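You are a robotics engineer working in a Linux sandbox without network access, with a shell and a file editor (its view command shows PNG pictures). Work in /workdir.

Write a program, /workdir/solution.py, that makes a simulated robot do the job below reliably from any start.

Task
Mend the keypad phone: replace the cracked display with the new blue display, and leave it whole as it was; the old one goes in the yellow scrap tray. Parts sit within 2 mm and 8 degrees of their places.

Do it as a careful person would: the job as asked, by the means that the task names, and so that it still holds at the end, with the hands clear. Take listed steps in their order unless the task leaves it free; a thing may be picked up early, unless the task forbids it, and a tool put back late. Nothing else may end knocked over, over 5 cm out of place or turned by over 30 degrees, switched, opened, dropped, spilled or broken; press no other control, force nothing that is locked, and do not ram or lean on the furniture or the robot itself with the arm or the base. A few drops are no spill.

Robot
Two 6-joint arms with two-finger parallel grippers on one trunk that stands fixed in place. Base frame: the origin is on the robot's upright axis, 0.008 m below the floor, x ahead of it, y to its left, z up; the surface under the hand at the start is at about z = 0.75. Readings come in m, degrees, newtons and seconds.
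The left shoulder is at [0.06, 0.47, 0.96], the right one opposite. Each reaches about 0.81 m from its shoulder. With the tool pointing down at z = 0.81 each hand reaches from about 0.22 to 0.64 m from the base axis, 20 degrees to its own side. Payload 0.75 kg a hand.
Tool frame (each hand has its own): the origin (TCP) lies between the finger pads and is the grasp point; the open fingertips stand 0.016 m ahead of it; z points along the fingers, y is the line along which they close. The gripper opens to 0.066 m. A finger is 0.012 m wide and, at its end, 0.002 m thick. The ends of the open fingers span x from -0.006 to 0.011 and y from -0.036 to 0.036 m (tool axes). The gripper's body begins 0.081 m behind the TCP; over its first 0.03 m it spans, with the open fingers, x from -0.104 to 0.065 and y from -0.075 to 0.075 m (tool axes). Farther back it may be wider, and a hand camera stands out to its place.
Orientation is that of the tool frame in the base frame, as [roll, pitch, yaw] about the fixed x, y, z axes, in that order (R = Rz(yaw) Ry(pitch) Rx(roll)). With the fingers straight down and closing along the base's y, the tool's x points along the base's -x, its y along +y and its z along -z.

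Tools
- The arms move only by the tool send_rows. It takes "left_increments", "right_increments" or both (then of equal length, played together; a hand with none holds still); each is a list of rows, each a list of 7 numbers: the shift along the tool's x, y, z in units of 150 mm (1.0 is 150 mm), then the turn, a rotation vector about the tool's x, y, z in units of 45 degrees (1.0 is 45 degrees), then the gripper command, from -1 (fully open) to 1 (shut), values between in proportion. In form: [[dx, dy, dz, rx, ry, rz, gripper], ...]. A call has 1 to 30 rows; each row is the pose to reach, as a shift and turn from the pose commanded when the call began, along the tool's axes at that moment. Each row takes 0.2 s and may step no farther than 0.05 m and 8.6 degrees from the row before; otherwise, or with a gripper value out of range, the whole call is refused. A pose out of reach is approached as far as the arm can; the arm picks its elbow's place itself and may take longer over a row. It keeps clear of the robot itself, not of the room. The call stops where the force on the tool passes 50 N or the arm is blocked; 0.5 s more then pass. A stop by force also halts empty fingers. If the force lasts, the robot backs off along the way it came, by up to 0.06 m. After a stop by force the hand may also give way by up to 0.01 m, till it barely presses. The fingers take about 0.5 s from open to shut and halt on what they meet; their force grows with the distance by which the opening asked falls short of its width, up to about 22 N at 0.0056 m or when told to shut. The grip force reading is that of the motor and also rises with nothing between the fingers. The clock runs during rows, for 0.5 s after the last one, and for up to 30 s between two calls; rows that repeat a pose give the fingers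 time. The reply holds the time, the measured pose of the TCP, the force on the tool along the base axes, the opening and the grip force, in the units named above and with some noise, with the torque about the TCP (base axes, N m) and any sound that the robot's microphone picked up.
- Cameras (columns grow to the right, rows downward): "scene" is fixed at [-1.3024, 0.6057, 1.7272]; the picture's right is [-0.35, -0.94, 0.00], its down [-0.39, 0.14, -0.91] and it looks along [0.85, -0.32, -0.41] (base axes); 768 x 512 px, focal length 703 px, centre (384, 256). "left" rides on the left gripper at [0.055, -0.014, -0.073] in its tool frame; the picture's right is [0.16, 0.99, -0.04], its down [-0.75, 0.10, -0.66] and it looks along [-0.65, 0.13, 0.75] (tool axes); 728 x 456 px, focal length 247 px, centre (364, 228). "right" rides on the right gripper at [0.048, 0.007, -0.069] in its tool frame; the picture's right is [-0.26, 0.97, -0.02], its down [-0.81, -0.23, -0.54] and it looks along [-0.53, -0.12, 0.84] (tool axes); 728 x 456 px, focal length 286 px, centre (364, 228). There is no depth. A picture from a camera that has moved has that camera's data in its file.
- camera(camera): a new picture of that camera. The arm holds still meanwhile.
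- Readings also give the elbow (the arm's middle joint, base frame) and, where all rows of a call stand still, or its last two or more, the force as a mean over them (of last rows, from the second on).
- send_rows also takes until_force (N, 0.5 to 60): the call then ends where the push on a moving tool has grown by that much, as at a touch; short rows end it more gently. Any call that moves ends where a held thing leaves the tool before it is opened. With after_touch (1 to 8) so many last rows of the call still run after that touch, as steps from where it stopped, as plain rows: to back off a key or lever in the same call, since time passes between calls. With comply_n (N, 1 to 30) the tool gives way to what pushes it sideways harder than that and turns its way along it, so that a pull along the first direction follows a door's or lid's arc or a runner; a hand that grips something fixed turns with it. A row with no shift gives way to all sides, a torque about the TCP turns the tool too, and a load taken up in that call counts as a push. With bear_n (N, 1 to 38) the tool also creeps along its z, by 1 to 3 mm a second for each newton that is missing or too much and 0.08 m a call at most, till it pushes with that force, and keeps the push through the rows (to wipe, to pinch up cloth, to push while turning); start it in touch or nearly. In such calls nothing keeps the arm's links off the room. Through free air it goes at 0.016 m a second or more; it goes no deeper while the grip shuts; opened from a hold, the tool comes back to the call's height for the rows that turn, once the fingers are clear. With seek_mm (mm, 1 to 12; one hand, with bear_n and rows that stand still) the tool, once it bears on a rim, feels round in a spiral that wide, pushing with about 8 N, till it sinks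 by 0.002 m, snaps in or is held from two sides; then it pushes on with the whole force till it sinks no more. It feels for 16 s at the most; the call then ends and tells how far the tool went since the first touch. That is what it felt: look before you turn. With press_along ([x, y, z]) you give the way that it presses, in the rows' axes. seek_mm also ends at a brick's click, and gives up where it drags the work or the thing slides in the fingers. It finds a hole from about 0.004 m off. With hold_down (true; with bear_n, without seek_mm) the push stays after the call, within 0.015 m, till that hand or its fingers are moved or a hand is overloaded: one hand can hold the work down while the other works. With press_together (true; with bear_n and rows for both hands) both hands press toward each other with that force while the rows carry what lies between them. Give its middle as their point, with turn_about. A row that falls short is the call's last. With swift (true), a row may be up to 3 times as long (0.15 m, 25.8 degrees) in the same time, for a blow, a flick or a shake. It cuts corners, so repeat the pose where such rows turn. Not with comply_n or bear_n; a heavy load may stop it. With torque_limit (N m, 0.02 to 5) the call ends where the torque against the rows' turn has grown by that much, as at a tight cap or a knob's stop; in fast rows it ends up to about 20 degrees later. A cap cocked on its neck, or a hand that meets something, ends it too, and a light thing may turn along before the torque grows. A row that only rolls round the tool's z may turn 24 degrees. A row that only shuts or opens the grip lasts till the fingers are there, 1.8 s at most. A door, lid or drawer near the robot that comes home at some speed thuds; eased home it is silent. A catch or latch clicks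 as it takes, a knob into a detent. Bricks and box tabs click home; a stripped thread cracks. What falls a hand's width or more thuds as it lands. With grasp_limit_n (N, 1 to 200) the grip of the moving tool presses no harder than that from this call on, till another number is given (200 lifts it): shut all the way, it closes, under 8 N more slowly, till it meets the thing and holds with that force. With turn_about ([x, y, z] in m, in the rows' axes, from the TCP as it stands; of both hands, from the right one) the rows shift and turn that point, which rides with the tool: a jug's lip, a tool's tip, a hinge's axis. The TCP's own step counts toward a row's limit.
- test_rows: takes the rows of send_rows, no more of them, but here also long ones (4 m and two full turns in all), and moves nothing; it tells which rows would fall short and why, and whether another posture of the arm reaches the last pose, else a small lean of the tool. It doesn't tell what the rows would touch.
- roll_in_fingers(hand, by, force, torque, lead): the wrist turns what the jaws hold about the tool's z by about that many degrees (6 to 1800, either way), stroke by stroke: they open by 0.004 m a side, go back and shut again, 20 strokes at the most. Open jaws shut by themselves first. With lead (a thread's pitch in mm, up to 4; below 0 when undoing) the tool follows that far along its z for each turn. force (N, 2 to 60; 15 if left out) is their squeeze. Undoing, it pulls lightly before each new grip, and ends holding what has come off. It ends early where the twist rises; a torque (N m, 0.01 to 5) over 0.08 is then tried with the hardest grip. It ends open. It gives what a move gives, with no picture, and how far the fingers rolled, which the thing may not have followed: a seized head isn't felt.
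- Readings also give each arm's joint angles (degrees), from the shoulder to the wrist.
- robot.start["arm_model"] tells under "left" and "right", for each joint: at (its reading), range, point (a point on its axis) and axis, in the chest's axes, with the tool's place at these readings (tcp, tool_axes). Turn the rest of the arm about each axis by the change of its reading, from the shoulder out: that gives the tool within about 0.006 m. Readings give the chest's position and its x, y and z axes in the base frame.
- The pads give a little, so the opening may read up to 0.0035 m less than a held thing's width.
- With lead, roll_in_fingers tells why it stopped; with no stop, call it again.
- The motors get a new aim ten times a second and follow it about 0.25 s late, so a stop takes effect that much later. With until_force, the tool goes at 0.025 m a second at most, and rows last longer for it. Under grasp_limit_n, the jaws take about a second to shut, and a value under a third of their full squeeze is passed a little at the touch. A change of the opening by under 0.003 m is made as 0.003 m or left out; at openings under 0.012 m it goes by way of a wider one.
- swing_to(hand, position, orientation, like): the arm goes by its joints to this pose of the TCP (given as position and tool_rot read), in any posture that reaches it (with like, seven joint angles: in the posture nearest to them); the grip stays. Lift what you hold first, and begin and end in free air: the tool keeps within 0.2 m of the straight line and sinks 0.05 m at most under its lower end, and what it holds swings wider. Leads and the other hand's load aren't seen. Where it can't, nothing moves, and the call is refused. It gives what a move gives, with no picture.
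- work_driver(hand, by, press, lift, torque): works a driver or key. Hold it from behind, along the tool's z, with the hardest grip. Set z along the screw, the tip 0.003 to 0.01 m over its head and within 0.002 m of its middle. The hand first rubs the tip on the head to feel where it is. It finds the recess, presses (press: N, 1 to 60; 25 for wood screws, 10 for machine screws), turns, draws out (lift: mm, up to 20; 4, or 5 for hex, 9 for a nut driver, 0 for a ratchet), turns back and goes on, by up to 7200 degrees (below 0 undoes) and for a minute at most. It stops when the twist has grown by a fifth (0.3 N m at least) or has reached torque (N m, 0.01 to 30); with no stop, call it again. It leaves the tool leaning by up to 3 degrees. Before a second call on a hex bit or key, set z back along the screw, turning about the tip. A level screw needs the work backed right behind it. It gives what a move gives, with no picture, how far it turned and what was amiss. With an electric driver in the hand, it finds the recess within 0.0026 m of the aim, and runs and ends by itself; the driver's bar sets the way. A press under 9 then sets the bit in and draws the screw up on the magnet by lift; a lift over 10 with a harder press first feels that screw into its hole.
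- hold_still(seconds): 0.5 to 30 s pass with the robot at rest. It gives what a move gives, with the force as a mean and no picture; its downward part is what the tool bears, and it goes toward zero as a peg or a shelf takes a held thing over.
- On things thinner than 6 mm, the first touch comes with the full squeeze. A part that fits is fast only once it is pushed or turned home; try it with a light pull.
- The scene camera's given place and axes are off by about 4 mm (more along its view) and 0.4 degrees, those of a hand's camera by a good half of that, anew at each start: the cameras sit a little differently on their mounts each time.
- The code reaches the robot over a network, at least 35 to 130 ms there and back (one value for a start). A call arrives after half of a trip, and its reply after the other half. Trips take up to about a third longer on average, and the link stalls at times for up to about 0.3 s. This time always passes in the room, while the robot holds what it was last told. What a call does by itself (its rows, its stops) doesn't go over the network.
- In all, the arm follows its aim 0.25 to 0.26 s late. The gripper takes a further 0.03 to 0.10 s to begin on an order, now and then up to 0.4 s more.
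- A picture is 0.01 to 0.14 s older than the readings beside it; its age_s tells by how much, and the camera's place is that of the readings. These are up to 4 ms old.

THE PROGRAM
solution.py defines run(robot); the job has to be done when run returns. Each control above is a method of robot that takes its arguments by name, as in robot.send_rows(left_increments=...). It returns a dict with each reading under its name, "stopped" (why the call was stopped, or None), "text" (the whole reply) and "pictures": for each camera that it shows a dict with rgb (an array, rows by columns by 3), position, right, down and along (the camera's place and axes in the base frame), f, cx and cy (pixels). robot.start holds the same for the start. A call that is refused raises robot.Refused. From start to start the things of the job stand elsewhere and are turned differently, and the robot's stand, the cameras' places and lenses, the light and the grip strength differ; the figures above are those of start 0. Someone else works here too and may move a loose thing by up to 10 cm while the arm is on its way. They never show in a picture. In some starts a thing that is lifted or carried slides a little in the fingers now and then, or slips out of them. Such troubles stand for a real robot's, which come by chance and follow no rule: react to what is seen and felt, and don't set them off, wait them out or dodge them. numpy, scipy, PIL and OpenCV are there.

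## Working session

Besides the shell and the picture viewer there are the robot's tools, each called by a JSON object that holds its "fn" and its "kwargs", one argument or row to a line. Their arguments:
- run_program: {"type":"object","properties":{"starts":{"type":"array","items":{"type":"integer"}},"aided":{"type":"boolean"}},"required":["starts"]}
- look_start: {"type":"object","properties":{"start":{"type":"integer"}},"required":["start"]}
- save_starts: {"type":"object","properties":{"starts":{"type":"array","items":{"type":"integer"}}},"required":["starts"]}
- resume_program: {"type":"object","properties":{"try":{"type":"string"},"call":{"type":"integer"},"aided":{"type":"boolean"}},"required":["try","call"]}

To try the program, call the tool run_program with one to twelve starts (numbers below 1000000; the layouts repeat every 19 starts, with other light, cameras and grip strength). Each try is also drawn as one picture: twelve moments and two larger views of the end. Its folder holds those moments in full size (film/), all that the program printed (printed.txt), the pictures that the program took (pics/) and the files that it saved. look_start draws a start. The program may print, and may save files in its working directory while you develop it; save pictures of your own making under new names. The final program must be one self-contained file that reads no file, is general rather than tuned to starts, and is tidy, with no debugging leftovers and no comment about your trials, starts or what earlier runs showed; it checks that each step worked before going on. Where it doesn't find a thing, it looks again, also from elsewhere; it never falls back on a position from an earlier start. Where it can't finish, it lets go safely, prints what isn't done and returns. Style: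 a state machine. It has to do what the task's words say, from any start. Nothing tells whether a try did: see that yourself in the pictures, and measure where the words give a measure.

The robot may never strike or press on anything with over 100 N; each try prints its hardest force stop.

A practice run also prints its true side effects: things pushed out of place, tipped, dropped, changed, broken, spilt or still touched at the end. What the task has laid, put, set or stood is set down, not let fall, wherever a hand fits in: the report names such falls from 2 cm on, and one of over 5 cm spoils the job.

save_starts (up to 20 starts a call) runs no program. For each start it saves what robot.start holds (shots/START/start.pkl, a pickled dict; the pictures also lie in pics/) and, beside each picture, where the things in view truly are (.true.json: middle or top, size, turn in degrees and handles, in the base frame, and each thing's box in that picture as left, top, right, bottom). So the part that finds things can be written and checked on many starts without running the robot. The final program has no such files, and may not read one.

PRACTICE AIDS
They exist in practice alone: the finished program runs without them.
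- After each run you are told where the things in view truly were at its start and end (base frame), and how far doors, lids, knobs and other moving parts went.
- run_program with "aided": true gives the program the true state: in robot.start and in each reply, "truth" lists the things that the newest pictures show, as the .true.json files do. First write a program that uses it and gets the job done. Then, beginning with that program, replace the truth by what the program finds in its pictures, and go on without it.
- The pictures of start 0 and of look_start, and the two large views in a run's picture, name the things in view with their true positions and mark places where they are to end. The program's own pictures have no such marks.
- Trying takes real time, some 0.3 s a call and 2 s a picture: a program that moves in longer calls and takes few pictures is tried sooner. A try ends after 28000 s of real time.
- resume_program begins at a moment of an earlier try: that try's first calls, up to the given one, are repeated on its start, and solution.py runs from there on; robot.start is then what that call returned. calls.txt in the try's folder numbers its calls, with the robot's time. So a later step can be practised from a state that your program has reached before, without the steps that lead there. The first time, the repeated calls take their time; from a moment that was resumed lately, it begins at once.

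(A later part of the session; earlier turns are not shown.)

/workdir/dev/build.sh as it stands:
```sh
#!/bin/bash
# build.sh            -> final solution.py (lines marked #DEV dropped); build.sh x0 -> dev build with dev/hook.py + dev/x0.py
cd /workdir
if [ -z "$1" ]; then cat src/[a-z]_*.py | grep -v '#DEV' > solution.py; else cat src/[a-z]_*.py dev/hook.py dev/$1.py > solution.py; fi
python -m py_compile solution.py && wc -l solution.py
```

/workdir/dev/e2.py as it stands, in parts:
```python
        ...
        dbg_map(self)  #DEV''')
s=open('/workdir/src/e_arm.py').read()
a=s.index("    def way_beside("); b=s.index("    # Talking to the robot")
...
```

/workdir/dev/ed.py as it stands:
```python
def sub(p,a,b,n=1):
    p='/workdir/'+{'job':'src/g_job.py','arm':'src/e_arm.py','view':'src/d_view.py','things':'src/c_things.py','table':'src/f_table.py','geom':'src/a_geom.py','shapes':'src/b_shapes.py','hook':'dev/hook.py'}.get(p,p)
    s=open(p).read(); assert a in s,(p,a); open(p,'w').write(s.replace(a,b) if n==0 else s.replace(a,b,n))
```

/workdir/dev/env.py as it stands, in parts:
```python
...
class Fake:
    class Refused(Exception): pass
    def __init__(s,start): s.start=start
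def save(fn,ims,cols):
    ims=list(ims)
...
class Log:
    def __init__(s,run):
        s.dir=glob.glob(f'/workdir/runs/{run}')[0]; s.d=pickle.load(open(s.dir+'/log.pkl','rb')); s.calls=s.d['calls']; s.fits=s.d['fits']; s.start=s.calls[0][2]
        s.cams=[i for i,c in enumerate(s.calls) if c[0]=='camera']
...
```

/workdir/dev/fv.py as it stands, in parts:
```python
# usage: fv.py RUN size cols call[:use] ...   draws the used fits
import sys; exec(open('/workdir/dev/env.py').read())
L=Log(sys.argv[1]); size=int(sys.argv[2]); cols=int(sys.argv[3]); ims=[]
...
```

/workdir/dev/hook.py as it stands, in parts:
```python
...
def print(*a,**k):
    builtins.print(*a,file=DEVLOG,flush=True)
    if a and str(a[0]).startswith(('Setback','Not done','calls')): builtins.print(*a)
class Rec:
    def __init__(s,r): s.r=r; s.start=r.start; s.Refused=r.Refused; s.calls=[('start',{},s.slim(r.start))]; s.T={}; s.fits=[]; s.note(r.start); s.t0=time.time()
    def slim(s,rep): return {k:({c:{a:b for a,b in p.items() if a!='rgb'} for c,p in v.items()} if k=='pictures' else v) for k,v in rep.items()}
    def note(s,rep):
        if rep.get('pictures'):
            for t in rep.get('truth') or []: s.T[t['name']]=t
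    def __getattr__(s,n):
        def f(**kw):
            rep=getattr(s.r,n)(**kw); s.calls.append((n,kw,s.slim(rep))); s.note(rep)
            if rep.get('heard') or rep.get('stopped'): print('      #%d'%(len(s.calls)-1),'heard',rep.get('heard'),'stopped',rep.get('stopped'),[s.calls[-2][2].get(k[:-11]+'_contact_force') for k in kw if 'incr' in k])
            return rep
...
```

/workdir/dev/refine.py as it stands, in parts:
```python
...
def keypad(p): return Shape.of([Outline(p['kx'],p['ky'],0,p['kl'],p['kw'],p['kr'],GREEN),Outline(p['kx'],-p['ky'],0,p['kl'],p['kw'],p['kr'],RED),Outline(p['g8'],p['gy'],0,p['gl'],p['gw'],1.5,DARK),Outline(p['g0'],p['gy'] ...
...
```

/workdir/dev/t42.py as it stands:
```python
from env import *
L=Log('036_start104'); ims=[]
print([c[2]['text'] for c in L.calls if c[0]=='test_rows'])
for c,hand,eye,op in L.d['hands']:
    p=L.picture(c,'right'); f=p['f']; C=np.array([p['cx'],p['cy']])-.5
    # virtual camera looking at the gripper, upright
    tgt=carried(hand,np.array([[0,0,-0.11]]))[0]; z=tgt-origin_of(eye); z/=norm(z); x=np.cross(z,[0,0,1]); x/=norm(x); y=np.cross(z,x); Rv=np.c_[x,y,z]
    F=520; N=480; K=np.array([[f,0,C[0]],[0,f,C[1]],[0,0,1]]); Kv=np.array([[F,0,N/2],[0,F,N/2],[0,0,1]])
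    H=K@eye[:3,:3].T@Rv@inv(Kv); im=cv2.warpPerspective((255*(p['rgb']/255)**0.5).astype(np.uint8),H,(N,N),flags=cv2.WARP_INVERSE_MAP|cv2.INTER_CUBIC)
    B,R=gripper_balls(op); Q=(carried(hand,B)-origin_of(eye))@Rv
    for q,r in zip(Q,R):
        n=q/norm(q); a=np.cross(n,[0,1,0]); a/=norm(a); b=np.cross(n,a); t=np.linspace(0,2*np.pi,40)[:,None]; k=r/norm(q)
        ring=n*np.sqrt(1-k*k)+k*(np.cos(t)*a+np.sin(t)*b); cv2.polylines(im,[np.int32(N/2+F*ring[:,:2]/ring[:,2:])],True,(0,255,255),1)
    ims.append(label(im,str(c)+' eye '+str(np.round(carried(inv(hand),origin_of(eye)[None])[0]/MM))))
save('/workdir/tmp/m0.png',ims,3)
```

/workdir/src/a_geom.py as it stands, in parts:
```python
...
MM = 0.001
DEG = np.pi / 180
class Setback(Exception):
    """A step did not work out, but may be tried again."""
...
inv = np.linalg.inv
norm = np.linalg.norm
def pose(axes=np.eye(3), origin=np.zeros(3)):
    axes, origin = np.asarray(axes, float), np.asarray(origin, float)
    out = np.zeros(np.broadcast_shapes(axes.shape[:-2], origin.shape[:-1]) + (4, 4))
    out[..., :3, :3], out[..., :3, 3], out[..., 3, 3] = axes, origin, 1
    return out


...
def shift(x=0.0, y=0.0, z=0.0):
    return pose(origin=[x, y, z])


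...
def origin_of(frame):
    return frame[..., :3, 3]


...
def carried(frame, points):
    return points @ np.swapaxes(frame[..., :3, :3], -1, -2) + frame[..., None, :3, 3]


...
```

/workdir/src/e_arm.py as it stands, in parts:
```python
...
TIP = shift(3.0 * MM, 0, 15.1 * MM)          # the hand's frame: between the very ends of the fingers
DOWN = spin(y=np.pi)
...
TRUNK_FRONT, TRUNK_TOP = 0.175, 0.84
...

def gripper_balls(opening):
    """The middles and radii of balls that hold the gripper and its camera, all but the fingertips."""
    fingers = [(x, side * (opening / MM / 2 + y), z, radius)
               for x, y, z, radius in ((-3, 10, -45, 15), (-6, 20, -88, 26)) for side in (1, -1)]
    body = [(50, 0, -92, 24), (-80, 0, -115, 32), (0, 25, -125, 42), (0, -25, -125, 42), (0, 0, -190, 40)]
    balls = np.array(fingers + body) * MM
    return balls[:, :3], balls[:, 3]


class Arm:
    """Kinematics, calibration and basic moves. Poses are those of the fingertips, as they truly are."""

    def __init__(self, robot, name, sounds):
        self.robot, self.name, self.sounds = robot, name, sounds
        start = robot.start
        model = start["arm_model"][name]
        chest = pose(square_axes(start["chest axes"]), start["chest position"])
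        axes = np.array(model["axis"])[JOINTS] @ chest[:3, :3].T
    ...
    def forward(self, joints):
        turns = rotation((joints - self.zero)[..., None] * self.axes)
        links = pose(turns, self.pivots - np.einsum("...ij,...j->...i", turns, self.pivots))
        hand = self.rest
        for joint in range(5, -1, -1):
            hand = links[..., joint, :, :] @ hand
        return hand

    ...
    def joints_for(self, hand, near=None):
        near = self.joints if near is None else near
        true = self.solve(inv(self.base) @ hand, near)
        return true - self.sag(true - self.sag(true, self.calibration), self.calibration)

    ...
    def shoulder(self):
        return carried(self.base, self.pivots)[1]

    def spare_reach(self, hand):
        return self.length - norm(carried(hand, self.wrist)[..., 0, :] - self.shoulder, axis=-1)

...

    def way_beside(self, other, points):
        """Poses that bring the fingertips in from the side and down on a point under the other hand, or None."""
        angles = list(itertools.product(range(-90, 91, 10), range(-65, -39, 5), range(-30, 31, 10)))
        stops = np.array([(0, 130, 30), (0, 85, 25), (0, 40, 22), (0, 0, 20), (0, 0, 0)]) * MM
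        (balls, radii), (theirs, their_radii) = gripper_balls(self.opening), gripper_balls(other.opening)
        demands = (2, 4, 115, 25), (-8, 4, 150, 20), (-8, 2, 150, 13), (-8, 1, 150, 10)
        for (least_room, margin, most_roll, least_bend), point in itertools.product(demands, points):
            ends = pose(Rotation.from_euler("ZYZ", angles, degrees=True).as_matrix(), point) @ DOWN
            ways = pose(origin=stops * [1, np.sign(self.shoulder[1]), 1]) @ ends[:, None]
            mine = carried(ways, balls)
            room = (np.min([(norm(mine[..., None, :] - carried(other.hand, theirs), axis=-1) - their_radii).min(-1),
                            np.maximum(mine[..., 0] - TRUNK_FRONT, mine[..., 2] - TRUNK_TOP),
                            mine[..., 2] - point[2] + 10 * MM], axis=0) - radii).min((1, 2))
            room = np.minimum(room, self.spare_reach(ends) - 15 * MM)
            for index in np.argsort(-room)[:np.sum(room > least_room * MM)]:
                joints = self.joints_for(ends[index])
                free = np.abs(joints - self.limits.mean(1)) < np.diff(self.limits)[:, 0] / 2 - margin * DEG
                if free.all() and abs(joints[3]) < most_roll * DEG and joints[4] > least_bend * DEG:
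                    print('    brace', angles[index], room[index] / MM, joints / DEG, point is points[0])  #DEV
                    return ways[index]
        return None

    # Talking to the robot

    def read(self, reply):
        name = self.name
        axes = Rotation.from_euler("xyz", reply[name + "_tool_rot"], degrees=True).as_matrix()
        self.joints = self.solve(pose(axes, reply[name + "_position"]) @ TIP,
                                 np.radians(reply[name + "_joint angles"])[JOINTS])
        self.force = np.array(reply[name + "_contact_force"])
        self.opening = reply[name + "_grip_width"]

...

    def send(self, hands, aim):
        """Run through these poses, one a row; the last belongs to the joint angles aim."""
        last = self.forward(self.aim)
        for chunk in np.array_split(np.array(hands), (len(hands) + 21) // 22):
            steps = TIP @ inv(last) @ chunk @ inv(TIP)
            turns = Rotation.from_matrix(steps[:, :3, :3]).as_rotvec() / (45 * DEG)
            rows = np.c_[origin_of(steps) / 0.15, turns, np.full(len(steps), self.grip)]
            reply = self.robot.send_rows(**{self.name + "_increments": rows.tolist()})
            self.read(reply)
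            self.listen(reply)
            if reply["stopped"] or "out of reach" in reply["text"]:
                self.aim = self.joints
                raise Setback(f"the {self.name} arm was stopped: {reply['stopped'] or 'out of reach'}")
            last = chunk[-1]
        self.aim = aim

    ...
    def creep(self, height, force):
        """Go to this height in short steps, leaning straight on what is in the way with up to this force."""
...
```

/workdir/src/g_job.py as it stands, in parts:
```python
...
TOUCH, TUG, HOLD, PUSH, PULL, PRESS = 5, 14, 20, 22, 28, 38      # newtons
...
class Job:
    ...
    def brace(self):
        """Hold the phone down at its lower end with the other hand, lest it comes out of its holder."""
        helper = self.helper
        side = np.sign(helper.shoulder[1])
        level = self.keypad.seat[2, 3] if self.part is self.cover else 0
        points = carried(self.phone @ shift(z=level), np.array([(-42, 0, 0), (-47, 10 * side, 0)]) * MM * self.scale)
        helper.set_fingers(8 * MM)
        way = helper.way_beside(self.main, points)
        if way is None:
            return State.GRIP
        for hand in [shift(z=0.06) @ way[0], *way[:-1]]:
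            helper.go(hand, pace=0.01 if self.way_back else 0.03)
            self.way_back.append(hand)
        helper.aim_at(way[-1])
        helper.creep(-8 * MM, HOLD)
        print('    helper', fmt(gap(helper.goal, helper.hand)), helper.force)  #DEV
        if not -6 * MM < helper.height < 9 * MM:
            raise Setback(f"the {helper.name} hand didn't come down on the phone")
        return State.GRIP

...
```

View /workdir/tmp/m0.png

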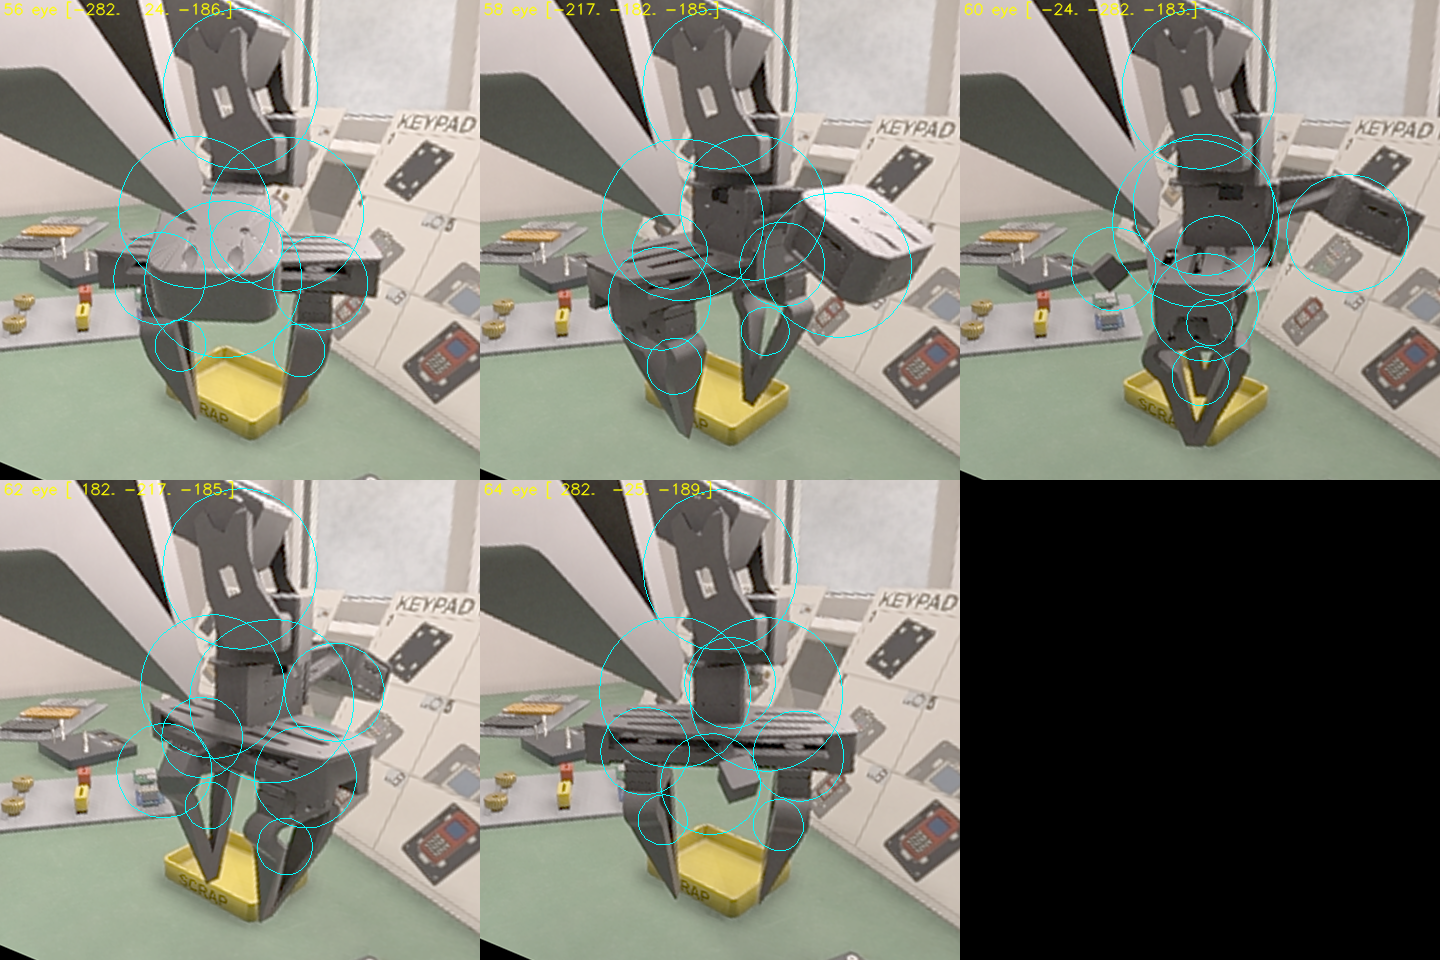

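```bash
cd /workdir/dev && python - <<'E'
from ed import sub
s=open('/workdir/src/e_arm.py').read()
a=s.index("def gripper_balls("); b=s.index("class Arm:")
s=s[:a]+'''def box_edges(low, high):
    """Points along the edges of a box."""
    grid = np.array(list(itertools.product(*map(np.linspace, low, high, np.int32((high - low) / 0.02) + 2))))
    return grid[np.sum((grid == low) | (grid == high), axis=1) >= 2]


'''+s[b:]
a=s.index("    def way_beside(");
s=s[:a]+'''    def boxes(self):
        """The low and high corners of boxes round the hand's fingers, camera, rail, motor, bracket and wrist."""
        half, eye = self.opening / MM / 2, origin_of(self.mount) / MM
        return np.array([[(-20, -half - 26, -96), (16, half + 26, -50)], [eye - (14, 9, 14), eye + (12, 9, 6)],
                         [(-22, -75, -113), (18, 75, -94)], [(-42, -16, -150), (10, 16, -113)],
                         [(-116, -21, -148), (-72, 21, -108)], [(-26, -26, -235), (26, 26, -150)]]) * MM

'''+s[a:]
open('/workdir/src/e_arm.py','w').write(s)
s=open('t42.py').read(); a=s.index("    B,R="); b=s.index("    ims.append")
s=s[:a]+'''    A=Arm(Fake(L.start),'left',[]); A.opening=op
    for lo,hi in A.boxes():
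        P=np.array(list(itertools.product(*zip(lo,hi)))); Q=(carried(hand,P)-origin_of(eye))@Rv; Q=np.int32(N/2+F*Q[:,:2]/Q[:,2:])
        for i in range(8):
            for k in (1,2,4):
                if not i&k: cv2.line(im,tuple(map(int,Q[i])),tuple(map(int,Q[i+k])),(0,255,255),1)
'''+s[b:]
open('t42.py','w').write(s)
E
python t42.py
```

```text
['every row is in reach', 'every row is in reach']
```

View /workdir/tmp/m0.png

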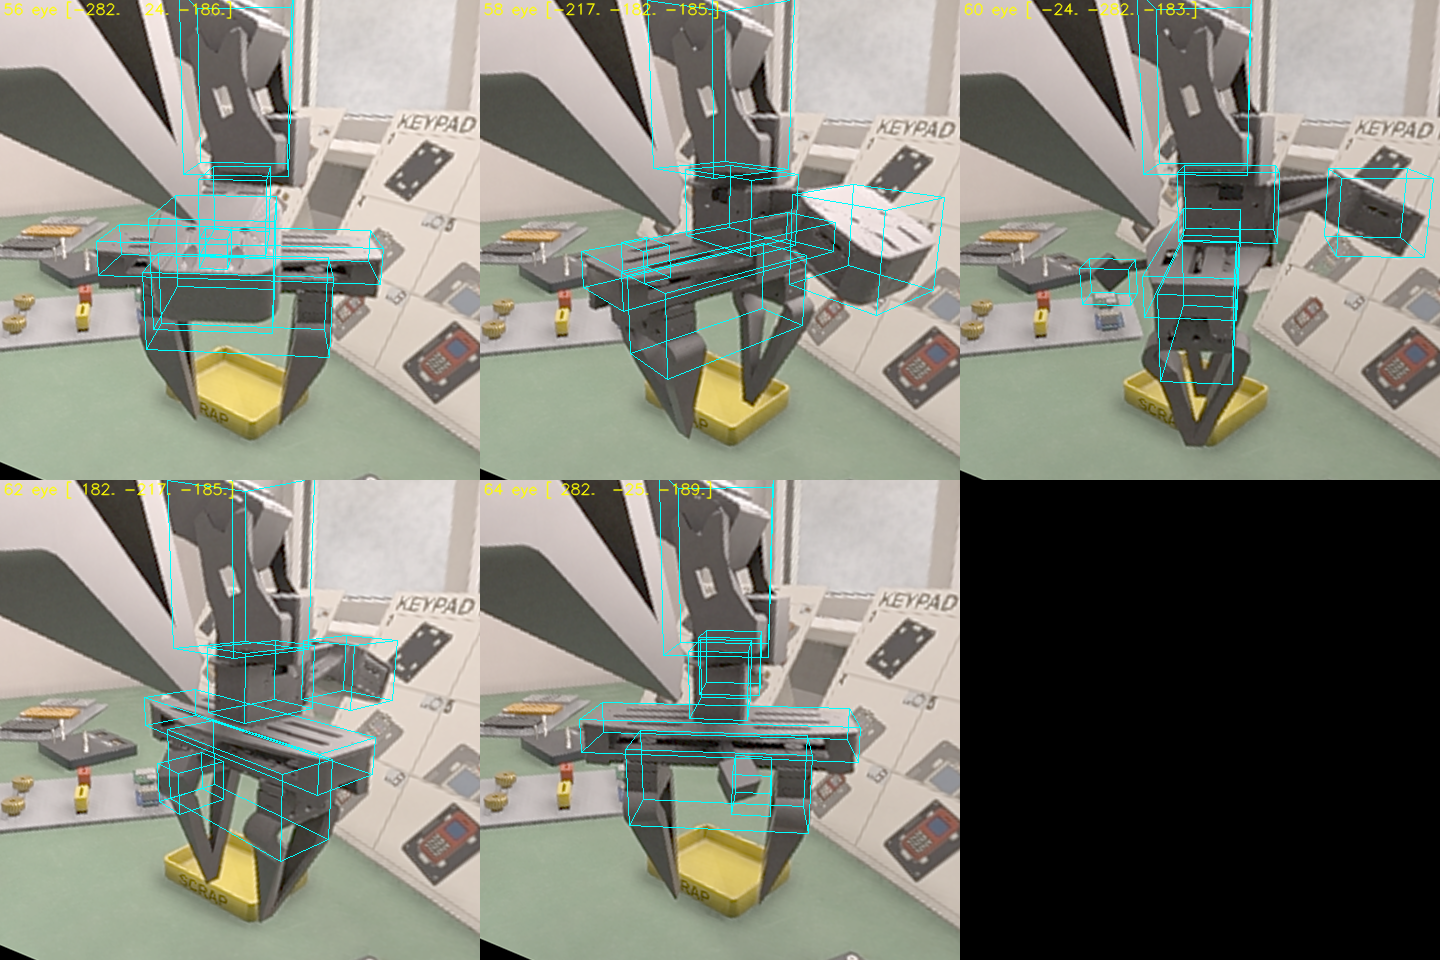

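```bash
cd /workdir/dev && python - <<'E'
from ed import sub
s=open('/workdir/src/e_arm.py').read()
a=s.index("    def boxes("); b=s.index("    # Talking to the robot")
s=s[:a]+'''    def boxes(self):
        """The low and high corners of boxes round the hand's fingers, camera, rail, motor, bracket and wrist."""
        half, eye = self.opening / MM / 2, origin_of(self.mount) / MM
        return np.array([[(-23, -half - 26, -92), (18, half + 26, -50)], [eye - 12, eye + (12, 12, 5)],
                         [(-22, -75, -111), (18, 75, -91)], [(-42, -16, -150), (10, 16, -111)],
                         [(-113, -21, -146), (-50, 21, -105)], [(-28, -28, -235), (26, 28, -150)]]) * MM

    def elbow_room(self, hands, other, floor):
        """For each pose, how far the hand stays from the other hand, from the trunk and above a floor."""
        points = carried(hands, np.vstack([box_edges(*box) for box in self.boxes()]))
        theirs = carried(inv(other.hand), points)
        gaps = [np.maximum(low - theirs, theirs - high).max(-1) for low, high in other.boxes()]
        trunk = np.maximum(points[..., 0] - TRUNK_FRONT, points[..., 2] - TRUNK_TOP)
        if hands.ndim == 2: print('    room', np.min(gaps) / MM // 1, trunk.min() / MM // 1, (points[..., 2].min() - floor) / MM // 1)  #DEV
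        return np.min(gaps + [trunk - 5 * MM, points[..., 2] - floor], axis=(0, -1))

    def way_beside(self, other, points, floor):
        """Poses that bring the fingertips in from the side and down on a point under the other hand, or None."""
        angles = list(itertools.product(range(-90, 91, 10), range(-60, -34, 5), range(-30, 31, 15)))
        ends = (pose(Rotation.from_euler("ZYZ", angles, degrees=True).as_matrix(), points[:, None]) @ DOWN)
        ends = ends[self.spare_reach(ends) > 20 * MM]
        stops = np.array([(0, 130, 30), (0, 85, 25), (0, 40, 22), (0, 0, 20), (0, 0, 0)]) * MM
        stops = pose(origin=stops * [1, np.sign(self.shoulder[1]), 1])
        rooms = np.min([self.elbow_room(stop @ ends, other, floor) for stop in stops], axis=0)
        options = []
        for end, room in zip(ends[rooms > 0], rooms[rooms > 0]):
            joints = self.joints_for(end)
            free = np.min(np.diff(self.limits)[:, 0] / 2 - np.abs(joints - self.limits.mean(1)))
            margins = np.array([room / (3 * MM), free / DEG - 1, joints[4] / DEG / 3 - 3, 15 - abs(joints[3]) / DEG / 10])
            if margins.min() > 0:
                options.append((np.sum(margins ** -2), end))
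        for _, end in sorted(options, key=lambda option: option[0])[:40]:
            if self.allowed([*(stops @ end), shift(z=-6 * MM) @ end]):
                print('    brace', np.round(Rotation.from_matrix((end @ DOWN)[:3, :3]).as_euler('ZYZ', degrees=True) * [1, -1, 1] + [180, 0, 180] + 180) % 360 - 180, 'cost %.2f' % _, 'rank', sum(o[0] < _ for o in options), np.round(self.joints_for(end) / DEG), 'point', norm(points - origin_of(end), axis=1).argmin()); self.elbow_room(end, other, floor)  #DEV
                return stops @ end
        return None

'''+s[b:]
open('/workdir/src/e_arm.py','w').write(s)
sub('arm','''    def send(self, hands, aim):
        """Run through these poses, one a row; the last belongs to the joint angles aim."""
        last = self.forward(self.aim)
        for chunk in np.array_split(np.array(hands), (len(hands) + 21) // 22):
            steps = TIP @ inv(last) @ chunk @ inv(TIP)
            turns = Rotation.from_matrix(steps[:, :3, :3]).as_rotvec() / (45 * DEG)
            rows = np.c_[origin_of(steps) / 0.15, turns, np.full(len(steps), self.grip)]
            reply = self.robot.send_rows(**{self.name + "_increments": rows.tolist()})
''','''    def rows(self, start, hands):
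        steps = TIP @ inv(start) @ hands @ inv(TIP)
        turns = Rotation.from_matrix(steps[:, :3, :3]).as_rotvec() / (45 * DEG)
        return {self.name + "_increments": np.c_[origin_of(steps) / 0.15, turns, [self.grip] * len(steps)].tolist()}

    def allowed(self, hands):
        """Whether the robot would let the hand go through these poses."""
        aims = np.array([self.joints_for(hand) - self.droop for hand in hands])
        return "every row is in reach" in self.robot.test_rows(**self.rows(self.forward(self.aim), self.forward(aims)))["text"]

    def send(self, hands, aim):
        """Run through these poses, one a row; the last belongs to the joint angles aim."""
        last = self.forward(self.aim)
        for chunk in np.array_split(np.array(hands), (len(hands) + 21) // 22):
            reply = self.robot.send_rows(**self.rows(last, chunk))
''')
sub('job','helper.way_beside(self.main, points)','helper.way_beside(self.main, points, self.table.height + 18 * MM)')
sub('job','level = self.keypad.seat[2, 3] if self.part is self.cover else 0','level = 3.5 * MM + (self.keypad.seat[2, 3] if self.part is self.cover else 0)')
sub('job','''        helper.creep(-8 * MM, HOLD)''','''        helper.creep(-10 * MM, HOLD)''')
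sub('job','if not -6 * MM < helper.height < 9 * MM:','if abs(helper.height) > 7 * MM:')
sub('dev/env.py',"    def __init__(s,start): s.start=start","    def __init__(s,start): s.start=start\n    def test_rows(s,**k): return {'text':'every row is in reach'}")
E
cat > t43.py <<'E'
from env import *
for r in sorted(glob.glob('/workdir/runs/035_*')+glob.glob('/workdir/runs/029_*'))[::-1]:
    L=Log(r.split('/')[-1]); sn=L.d['snaps']; done=set()
    for c0 in [c for c in sn if sn[c]['state']=='BRACE']:
        S=sn[c0]; J=S['job']; k=J['todo'][0][0][1]
        if k in done: continue
        done.add(k); arms={h:Arm(Fake(L.start),h,[]) for h in S['arms']}
        for h in arms: vars(arms[h]).update(S['arms'][h])
        m,h=arms[J['main'][1]],arms[J['helper'][1]]; h.opening=0.008; floor=J['table'][1]+18*MM
        level=3.5*MM+(9.45*MM*J['scale'][2] if k==0 else 0); t0=time.time()
        points=carried(J['phone']@shift(z=level),np.array([(-42,0,0),(-47,10*np.sign(h.shoulder[1]),0)])*MM*J['scale'])
        print(r[-9:],k,end=''); w=h.way_beside(m,points,floor)
        if w is None: print(' none')
        c1=min(c for c in sn if c>c0); H=[]
        for c in L.calls[c0+1:c1+1]:
            if c[0]=='send_rows': h.read(c[2]); H.append(h.hand)
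        if H: H=np.array(H); print('      %.1fs was'%(time.time()-t0),end=''); h.elbow_room(H[h.elbow_room(H,m,floor-1).argmin()],m,floor)
E
python t43.py | paste - - - | sed 's/  */ /g; s/\t/ /g'
```

```text
_start110 0 brace [-20. -50. 15.] cost 0.05 rank 0 [ 69. 62. 53. -58. 44. 99.] point 1  room 27.0 67.0 25.0  0.6s was room 20.0 74.0 43.0
_start110 2 brace [-30. -45. 0.] cost 0.05 rank 0 [ 66. 59. 57. -48. 35. 68.] point 1  room 26.0 73.0 24.0  0.6s was room 18.0 74.0 19.0
_start109 0 brace [-30. -45. 30.] cost 0.07 rank 0 [ 75. 55. 72. -64. 36. 126.] point 1  room 15.0 20.0 28.0  0.5s was room 4.0 23.0 39.0
_start109 2 brace [-20. -40. 15.] cost 0.05 rank 0 [ 76. 60. 60. -50. 47. 104.] point 1  room 20.0 25.0 28.0  0.6s was room 7.0 27.0 36.0
_start108 0 brace [-20. -60. 30.] cost 0.10 rank 0 [ 66. 62. 62. -80. 38. 138.] point 1  room 18.0 66.0 13.0  0.4s was room 1.0 93.0 38.0
_start108 2 brace [-20. -50. 15.] cost 0.08 rank 0 [ 64. 63. 56. -57. 37. 102.] point 1  room 21.0 82.0 18.0  0.4s was room 2.0 95.0 24.0
_start107 0 brace [ 40. -45. -15.] cost 0.35 rank 0 [ 67. 52. 92. -101. 21. 140.] point 1  room 9.0 11.0 30.0  0.5s was room 1.0 7.0 39.0
_start107 2 brace [ 30. -40. -15.] cost 0.16 rank 0 [ 69. 55. 85. -69. 27. 118.] point 1  room 9.0 15.0 26.0  0.6s was room 7.0 8.0 28.0
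_start106 0 brace [-40. -55. -15.] cost 0.65 rank 0 [ 59. 65. 65. -100. 17. 101.] point 1  room 14.0 117.0 6.0  0.3s was room -4.0 126.0 25.0
_start106 2 brace [-40. -50. 30.] cost 0.59 rank 0 [ 58. 66. 62. -74. 15. 120.] point 1  room 14.0 126.0 10.0  0.3s was room -6.0 207.0 20.0
_start104 0 brace [ 0. -50. 0.] cost 0.18 rank 0 [ 72. 58. 71. -65. 53. 114.] point 1  room 18.0 21.0 17.0  0.4s was room 0.0 37.0 33.0
_start104 2 brace [ 20. -50. -15.] cost 0.11 rank 0 [ 68. 53. 87. -88. 35. 138.] point 1  room 17.0 19.0 11.0  0.5s was room -3.0 29.0 24.0
_start102 0 brace [-20. -55. 0.] cost 0.21 rank 0 [ 67. 63. 67. -85. 36. 113.] point 1  room 21.0 40.0 7.0  0.4s was room -3.0 60.0 24.0
_start102 2 brace [-20. -50. 15.] cost 0.23 rank 0 [ 66. 63. 64. -74. 34. 117.] point 1  room 11.0 53.0 9.0  0.3s was room 0.0 55.0 21.0
_start101 0 brace [ 50. -45. -30.] cost 0.66 rank 0 [ 69. 55. 86. -109. 15. 152.] point 1  room 5.0 10.0 26.0  0.3s was room 0.0 -10.0 33.0
9_start36 0 brace [ 20. -55. -30.] cost 0.06 rank 0 [ 74. 50. 80. -78. 42. 144.] point 1  room 20.0 31.0 17.0  0.7s was room 10.0 36.0 19.0
9_start16 0 brace [ 30. -50. -15.] cost 0.11 rank 0 [ 67. 62. 75. -91. 29. 134.] point 1  room 20.0 24.0 18.0  0.6s was room 11.0 23.0 17.0
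9_start16 2 brace [ 30. -45. -30.] cost 0.12 rank 0 [ 66. 63. 72. -76. 27. 134.] point 1  room 14.0 39.0 15.0  0.5s was room 7.0 30.0 17.0
9_start14 0 brace [-30. -45. 30.] cost 0.08 rank 0 [ 75. 55. 71. -64. 36. 125.] point 1  room 15.0 25.0 27.0  0.5s was room 0.0 28.0 45.0
9_start14 2 brace [-20. -40. 15.] cost 0.05 rank 0 [ 76. 60. 60. -50. 47. 104.] point 1  room 21.0 27.0 27.0  0.6s was room 12.0 31.0 35.0
9_start12 0 brace [ 20. -40. -30.] cost 0.17 rank 0 [ 71. 56. 80. -60. 36. 132.] point 1  room 12.0 13.0 31.0  0.5s was room 5.0 6.0 29.0
9_start12 2 brace [ 10. -35. -30.] cost 0.10 rank 0 [ 71. 60. 70. -45. 44. 126.] point 1  room 16.0 19.0 28.0  0.6s was room 25.0 11.0 26.0
9_start11 0 brace [-40. -55. 0.] cost 0.42 rank 0 [ 59. 65. 65. -100. 16. 116.] point 1  room 10.0 115.0 7.0  0.3s was room 301.0 116.0 250.0
29_start1 0 brace [ 10. -55. -15.] cost 0.12 rank 0 [ 67. 59. 65. -69. 47. 121.] point 1  room 15.0 41.0 9.0  0.5s was room 3.0 51.0 12.0
29_start1 2 brace [ 10. -50. -30.] cost 0.08 rank 0 [ 66. 59. 63. -61. 46. 129.] point 1  room 18.0 47.0 13.0  0.5s was room 12.0 60.0 11.0
```

```bash
cd /workdir/dev && python - <<'E'
from ed import sub
sub('arm','def way_beside(self, other, points, floor):','def way_beside(self, other, point, floor):')
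sub('arm','ends = (pose(Rotation.from_euler("ZYZ", angles, degrees=True).as_matrix(), points[:, None]) @ DOWN)','ends = pose(Rotation.from_euler("ZYZ", angles, degrees=True).as_matrix(), point) @ DOWN')
sub('arm',", 'point', norm(points - origin_of(end), axis=1).argmin())",")")
sub('arm','''            if self.allowed([*(stops @ end), shift(z=-6 * MM) @ end]):''','''            aims = np.array([self.joints_for(stop @ end) - self.droop for stop in (*stops, shift(z=-8 * MM))])
            if self.allowed(self.rows(self.forward(self.aim), self.forward(aims))):''')
sub('arm','''    def allowed(self, hands):
        """Whether the robot would let the hand go through these poses."""
        aims = np.array([self.joints_for(hand) - self.droop for hand in hands])
        return "every row is in reach" in self.robot.test_rows(**self.rows(self.forward(self.aim), self.forward(aims)))["text"]
''','''    def allowed(self, rows):
        return "every row is in reach" in self.robot.test_rows(**rows)["text"]
''')
sub('arm','''        last = self.forward(self.aim)
        for chunk in np.array_split(np.array(hands), (len(hands) + 21) // 22):
            reply = self.robot.send_rows(**self.rows(last, chunk))
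''','''        last = self.forward(self.aim)
        chunks = np.array_split(np.array(hands), (len(hands) + 21) // 22)
        if not all(self.allowed(self.rows(last, chunk)) for chunk in chunks):
            raise Setback(f"the {self.name} arm can't reach there")
        for chunk in chunks:
            reply = self.robot.send_rows(**self.rows(last, chunk))
''')
sub('job','''        side = np.sign(helper.shoulder[1])
        level = 3.5 * MM + (self.keypad.seat[2, 3] if self.part is self.cover else 0)
        points = carried(self.phone @ shift(z=level), np.array([(-42, 0, 0), (-47, 10 * side, 0)]) * MM * self.scale)
''','''        spot = np.array([-46, 9 * np.sign(helper.shoulder[1]), 13.5 if self.part is self.cover else 4]) * MM
        point = origin_of(self.phone @ shift(*spot * self.scale))
''')
sub('job','self.main, points,','self.main, point,')
sub('hook',"            if rep.get('heard') or","            if n=='test_rows' and 'every row is' not in rep['text']: print('      test',rep['text'][:200])\n            if rep.get('heard') or")
sub('hook',"[s.calls[-2][2].get(","[s.calls[-3][2].get(")
sub('hook',"    def slim(s,rep): return {k:","    def slim(s,rep):\n        if not rep.get('pictures'): rep={k:v for k,v in rep.items() if k!='truth'}\n        return {k:")
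E
cd ..; dev/build.sh x0
```

```text
1491 solution.py
```

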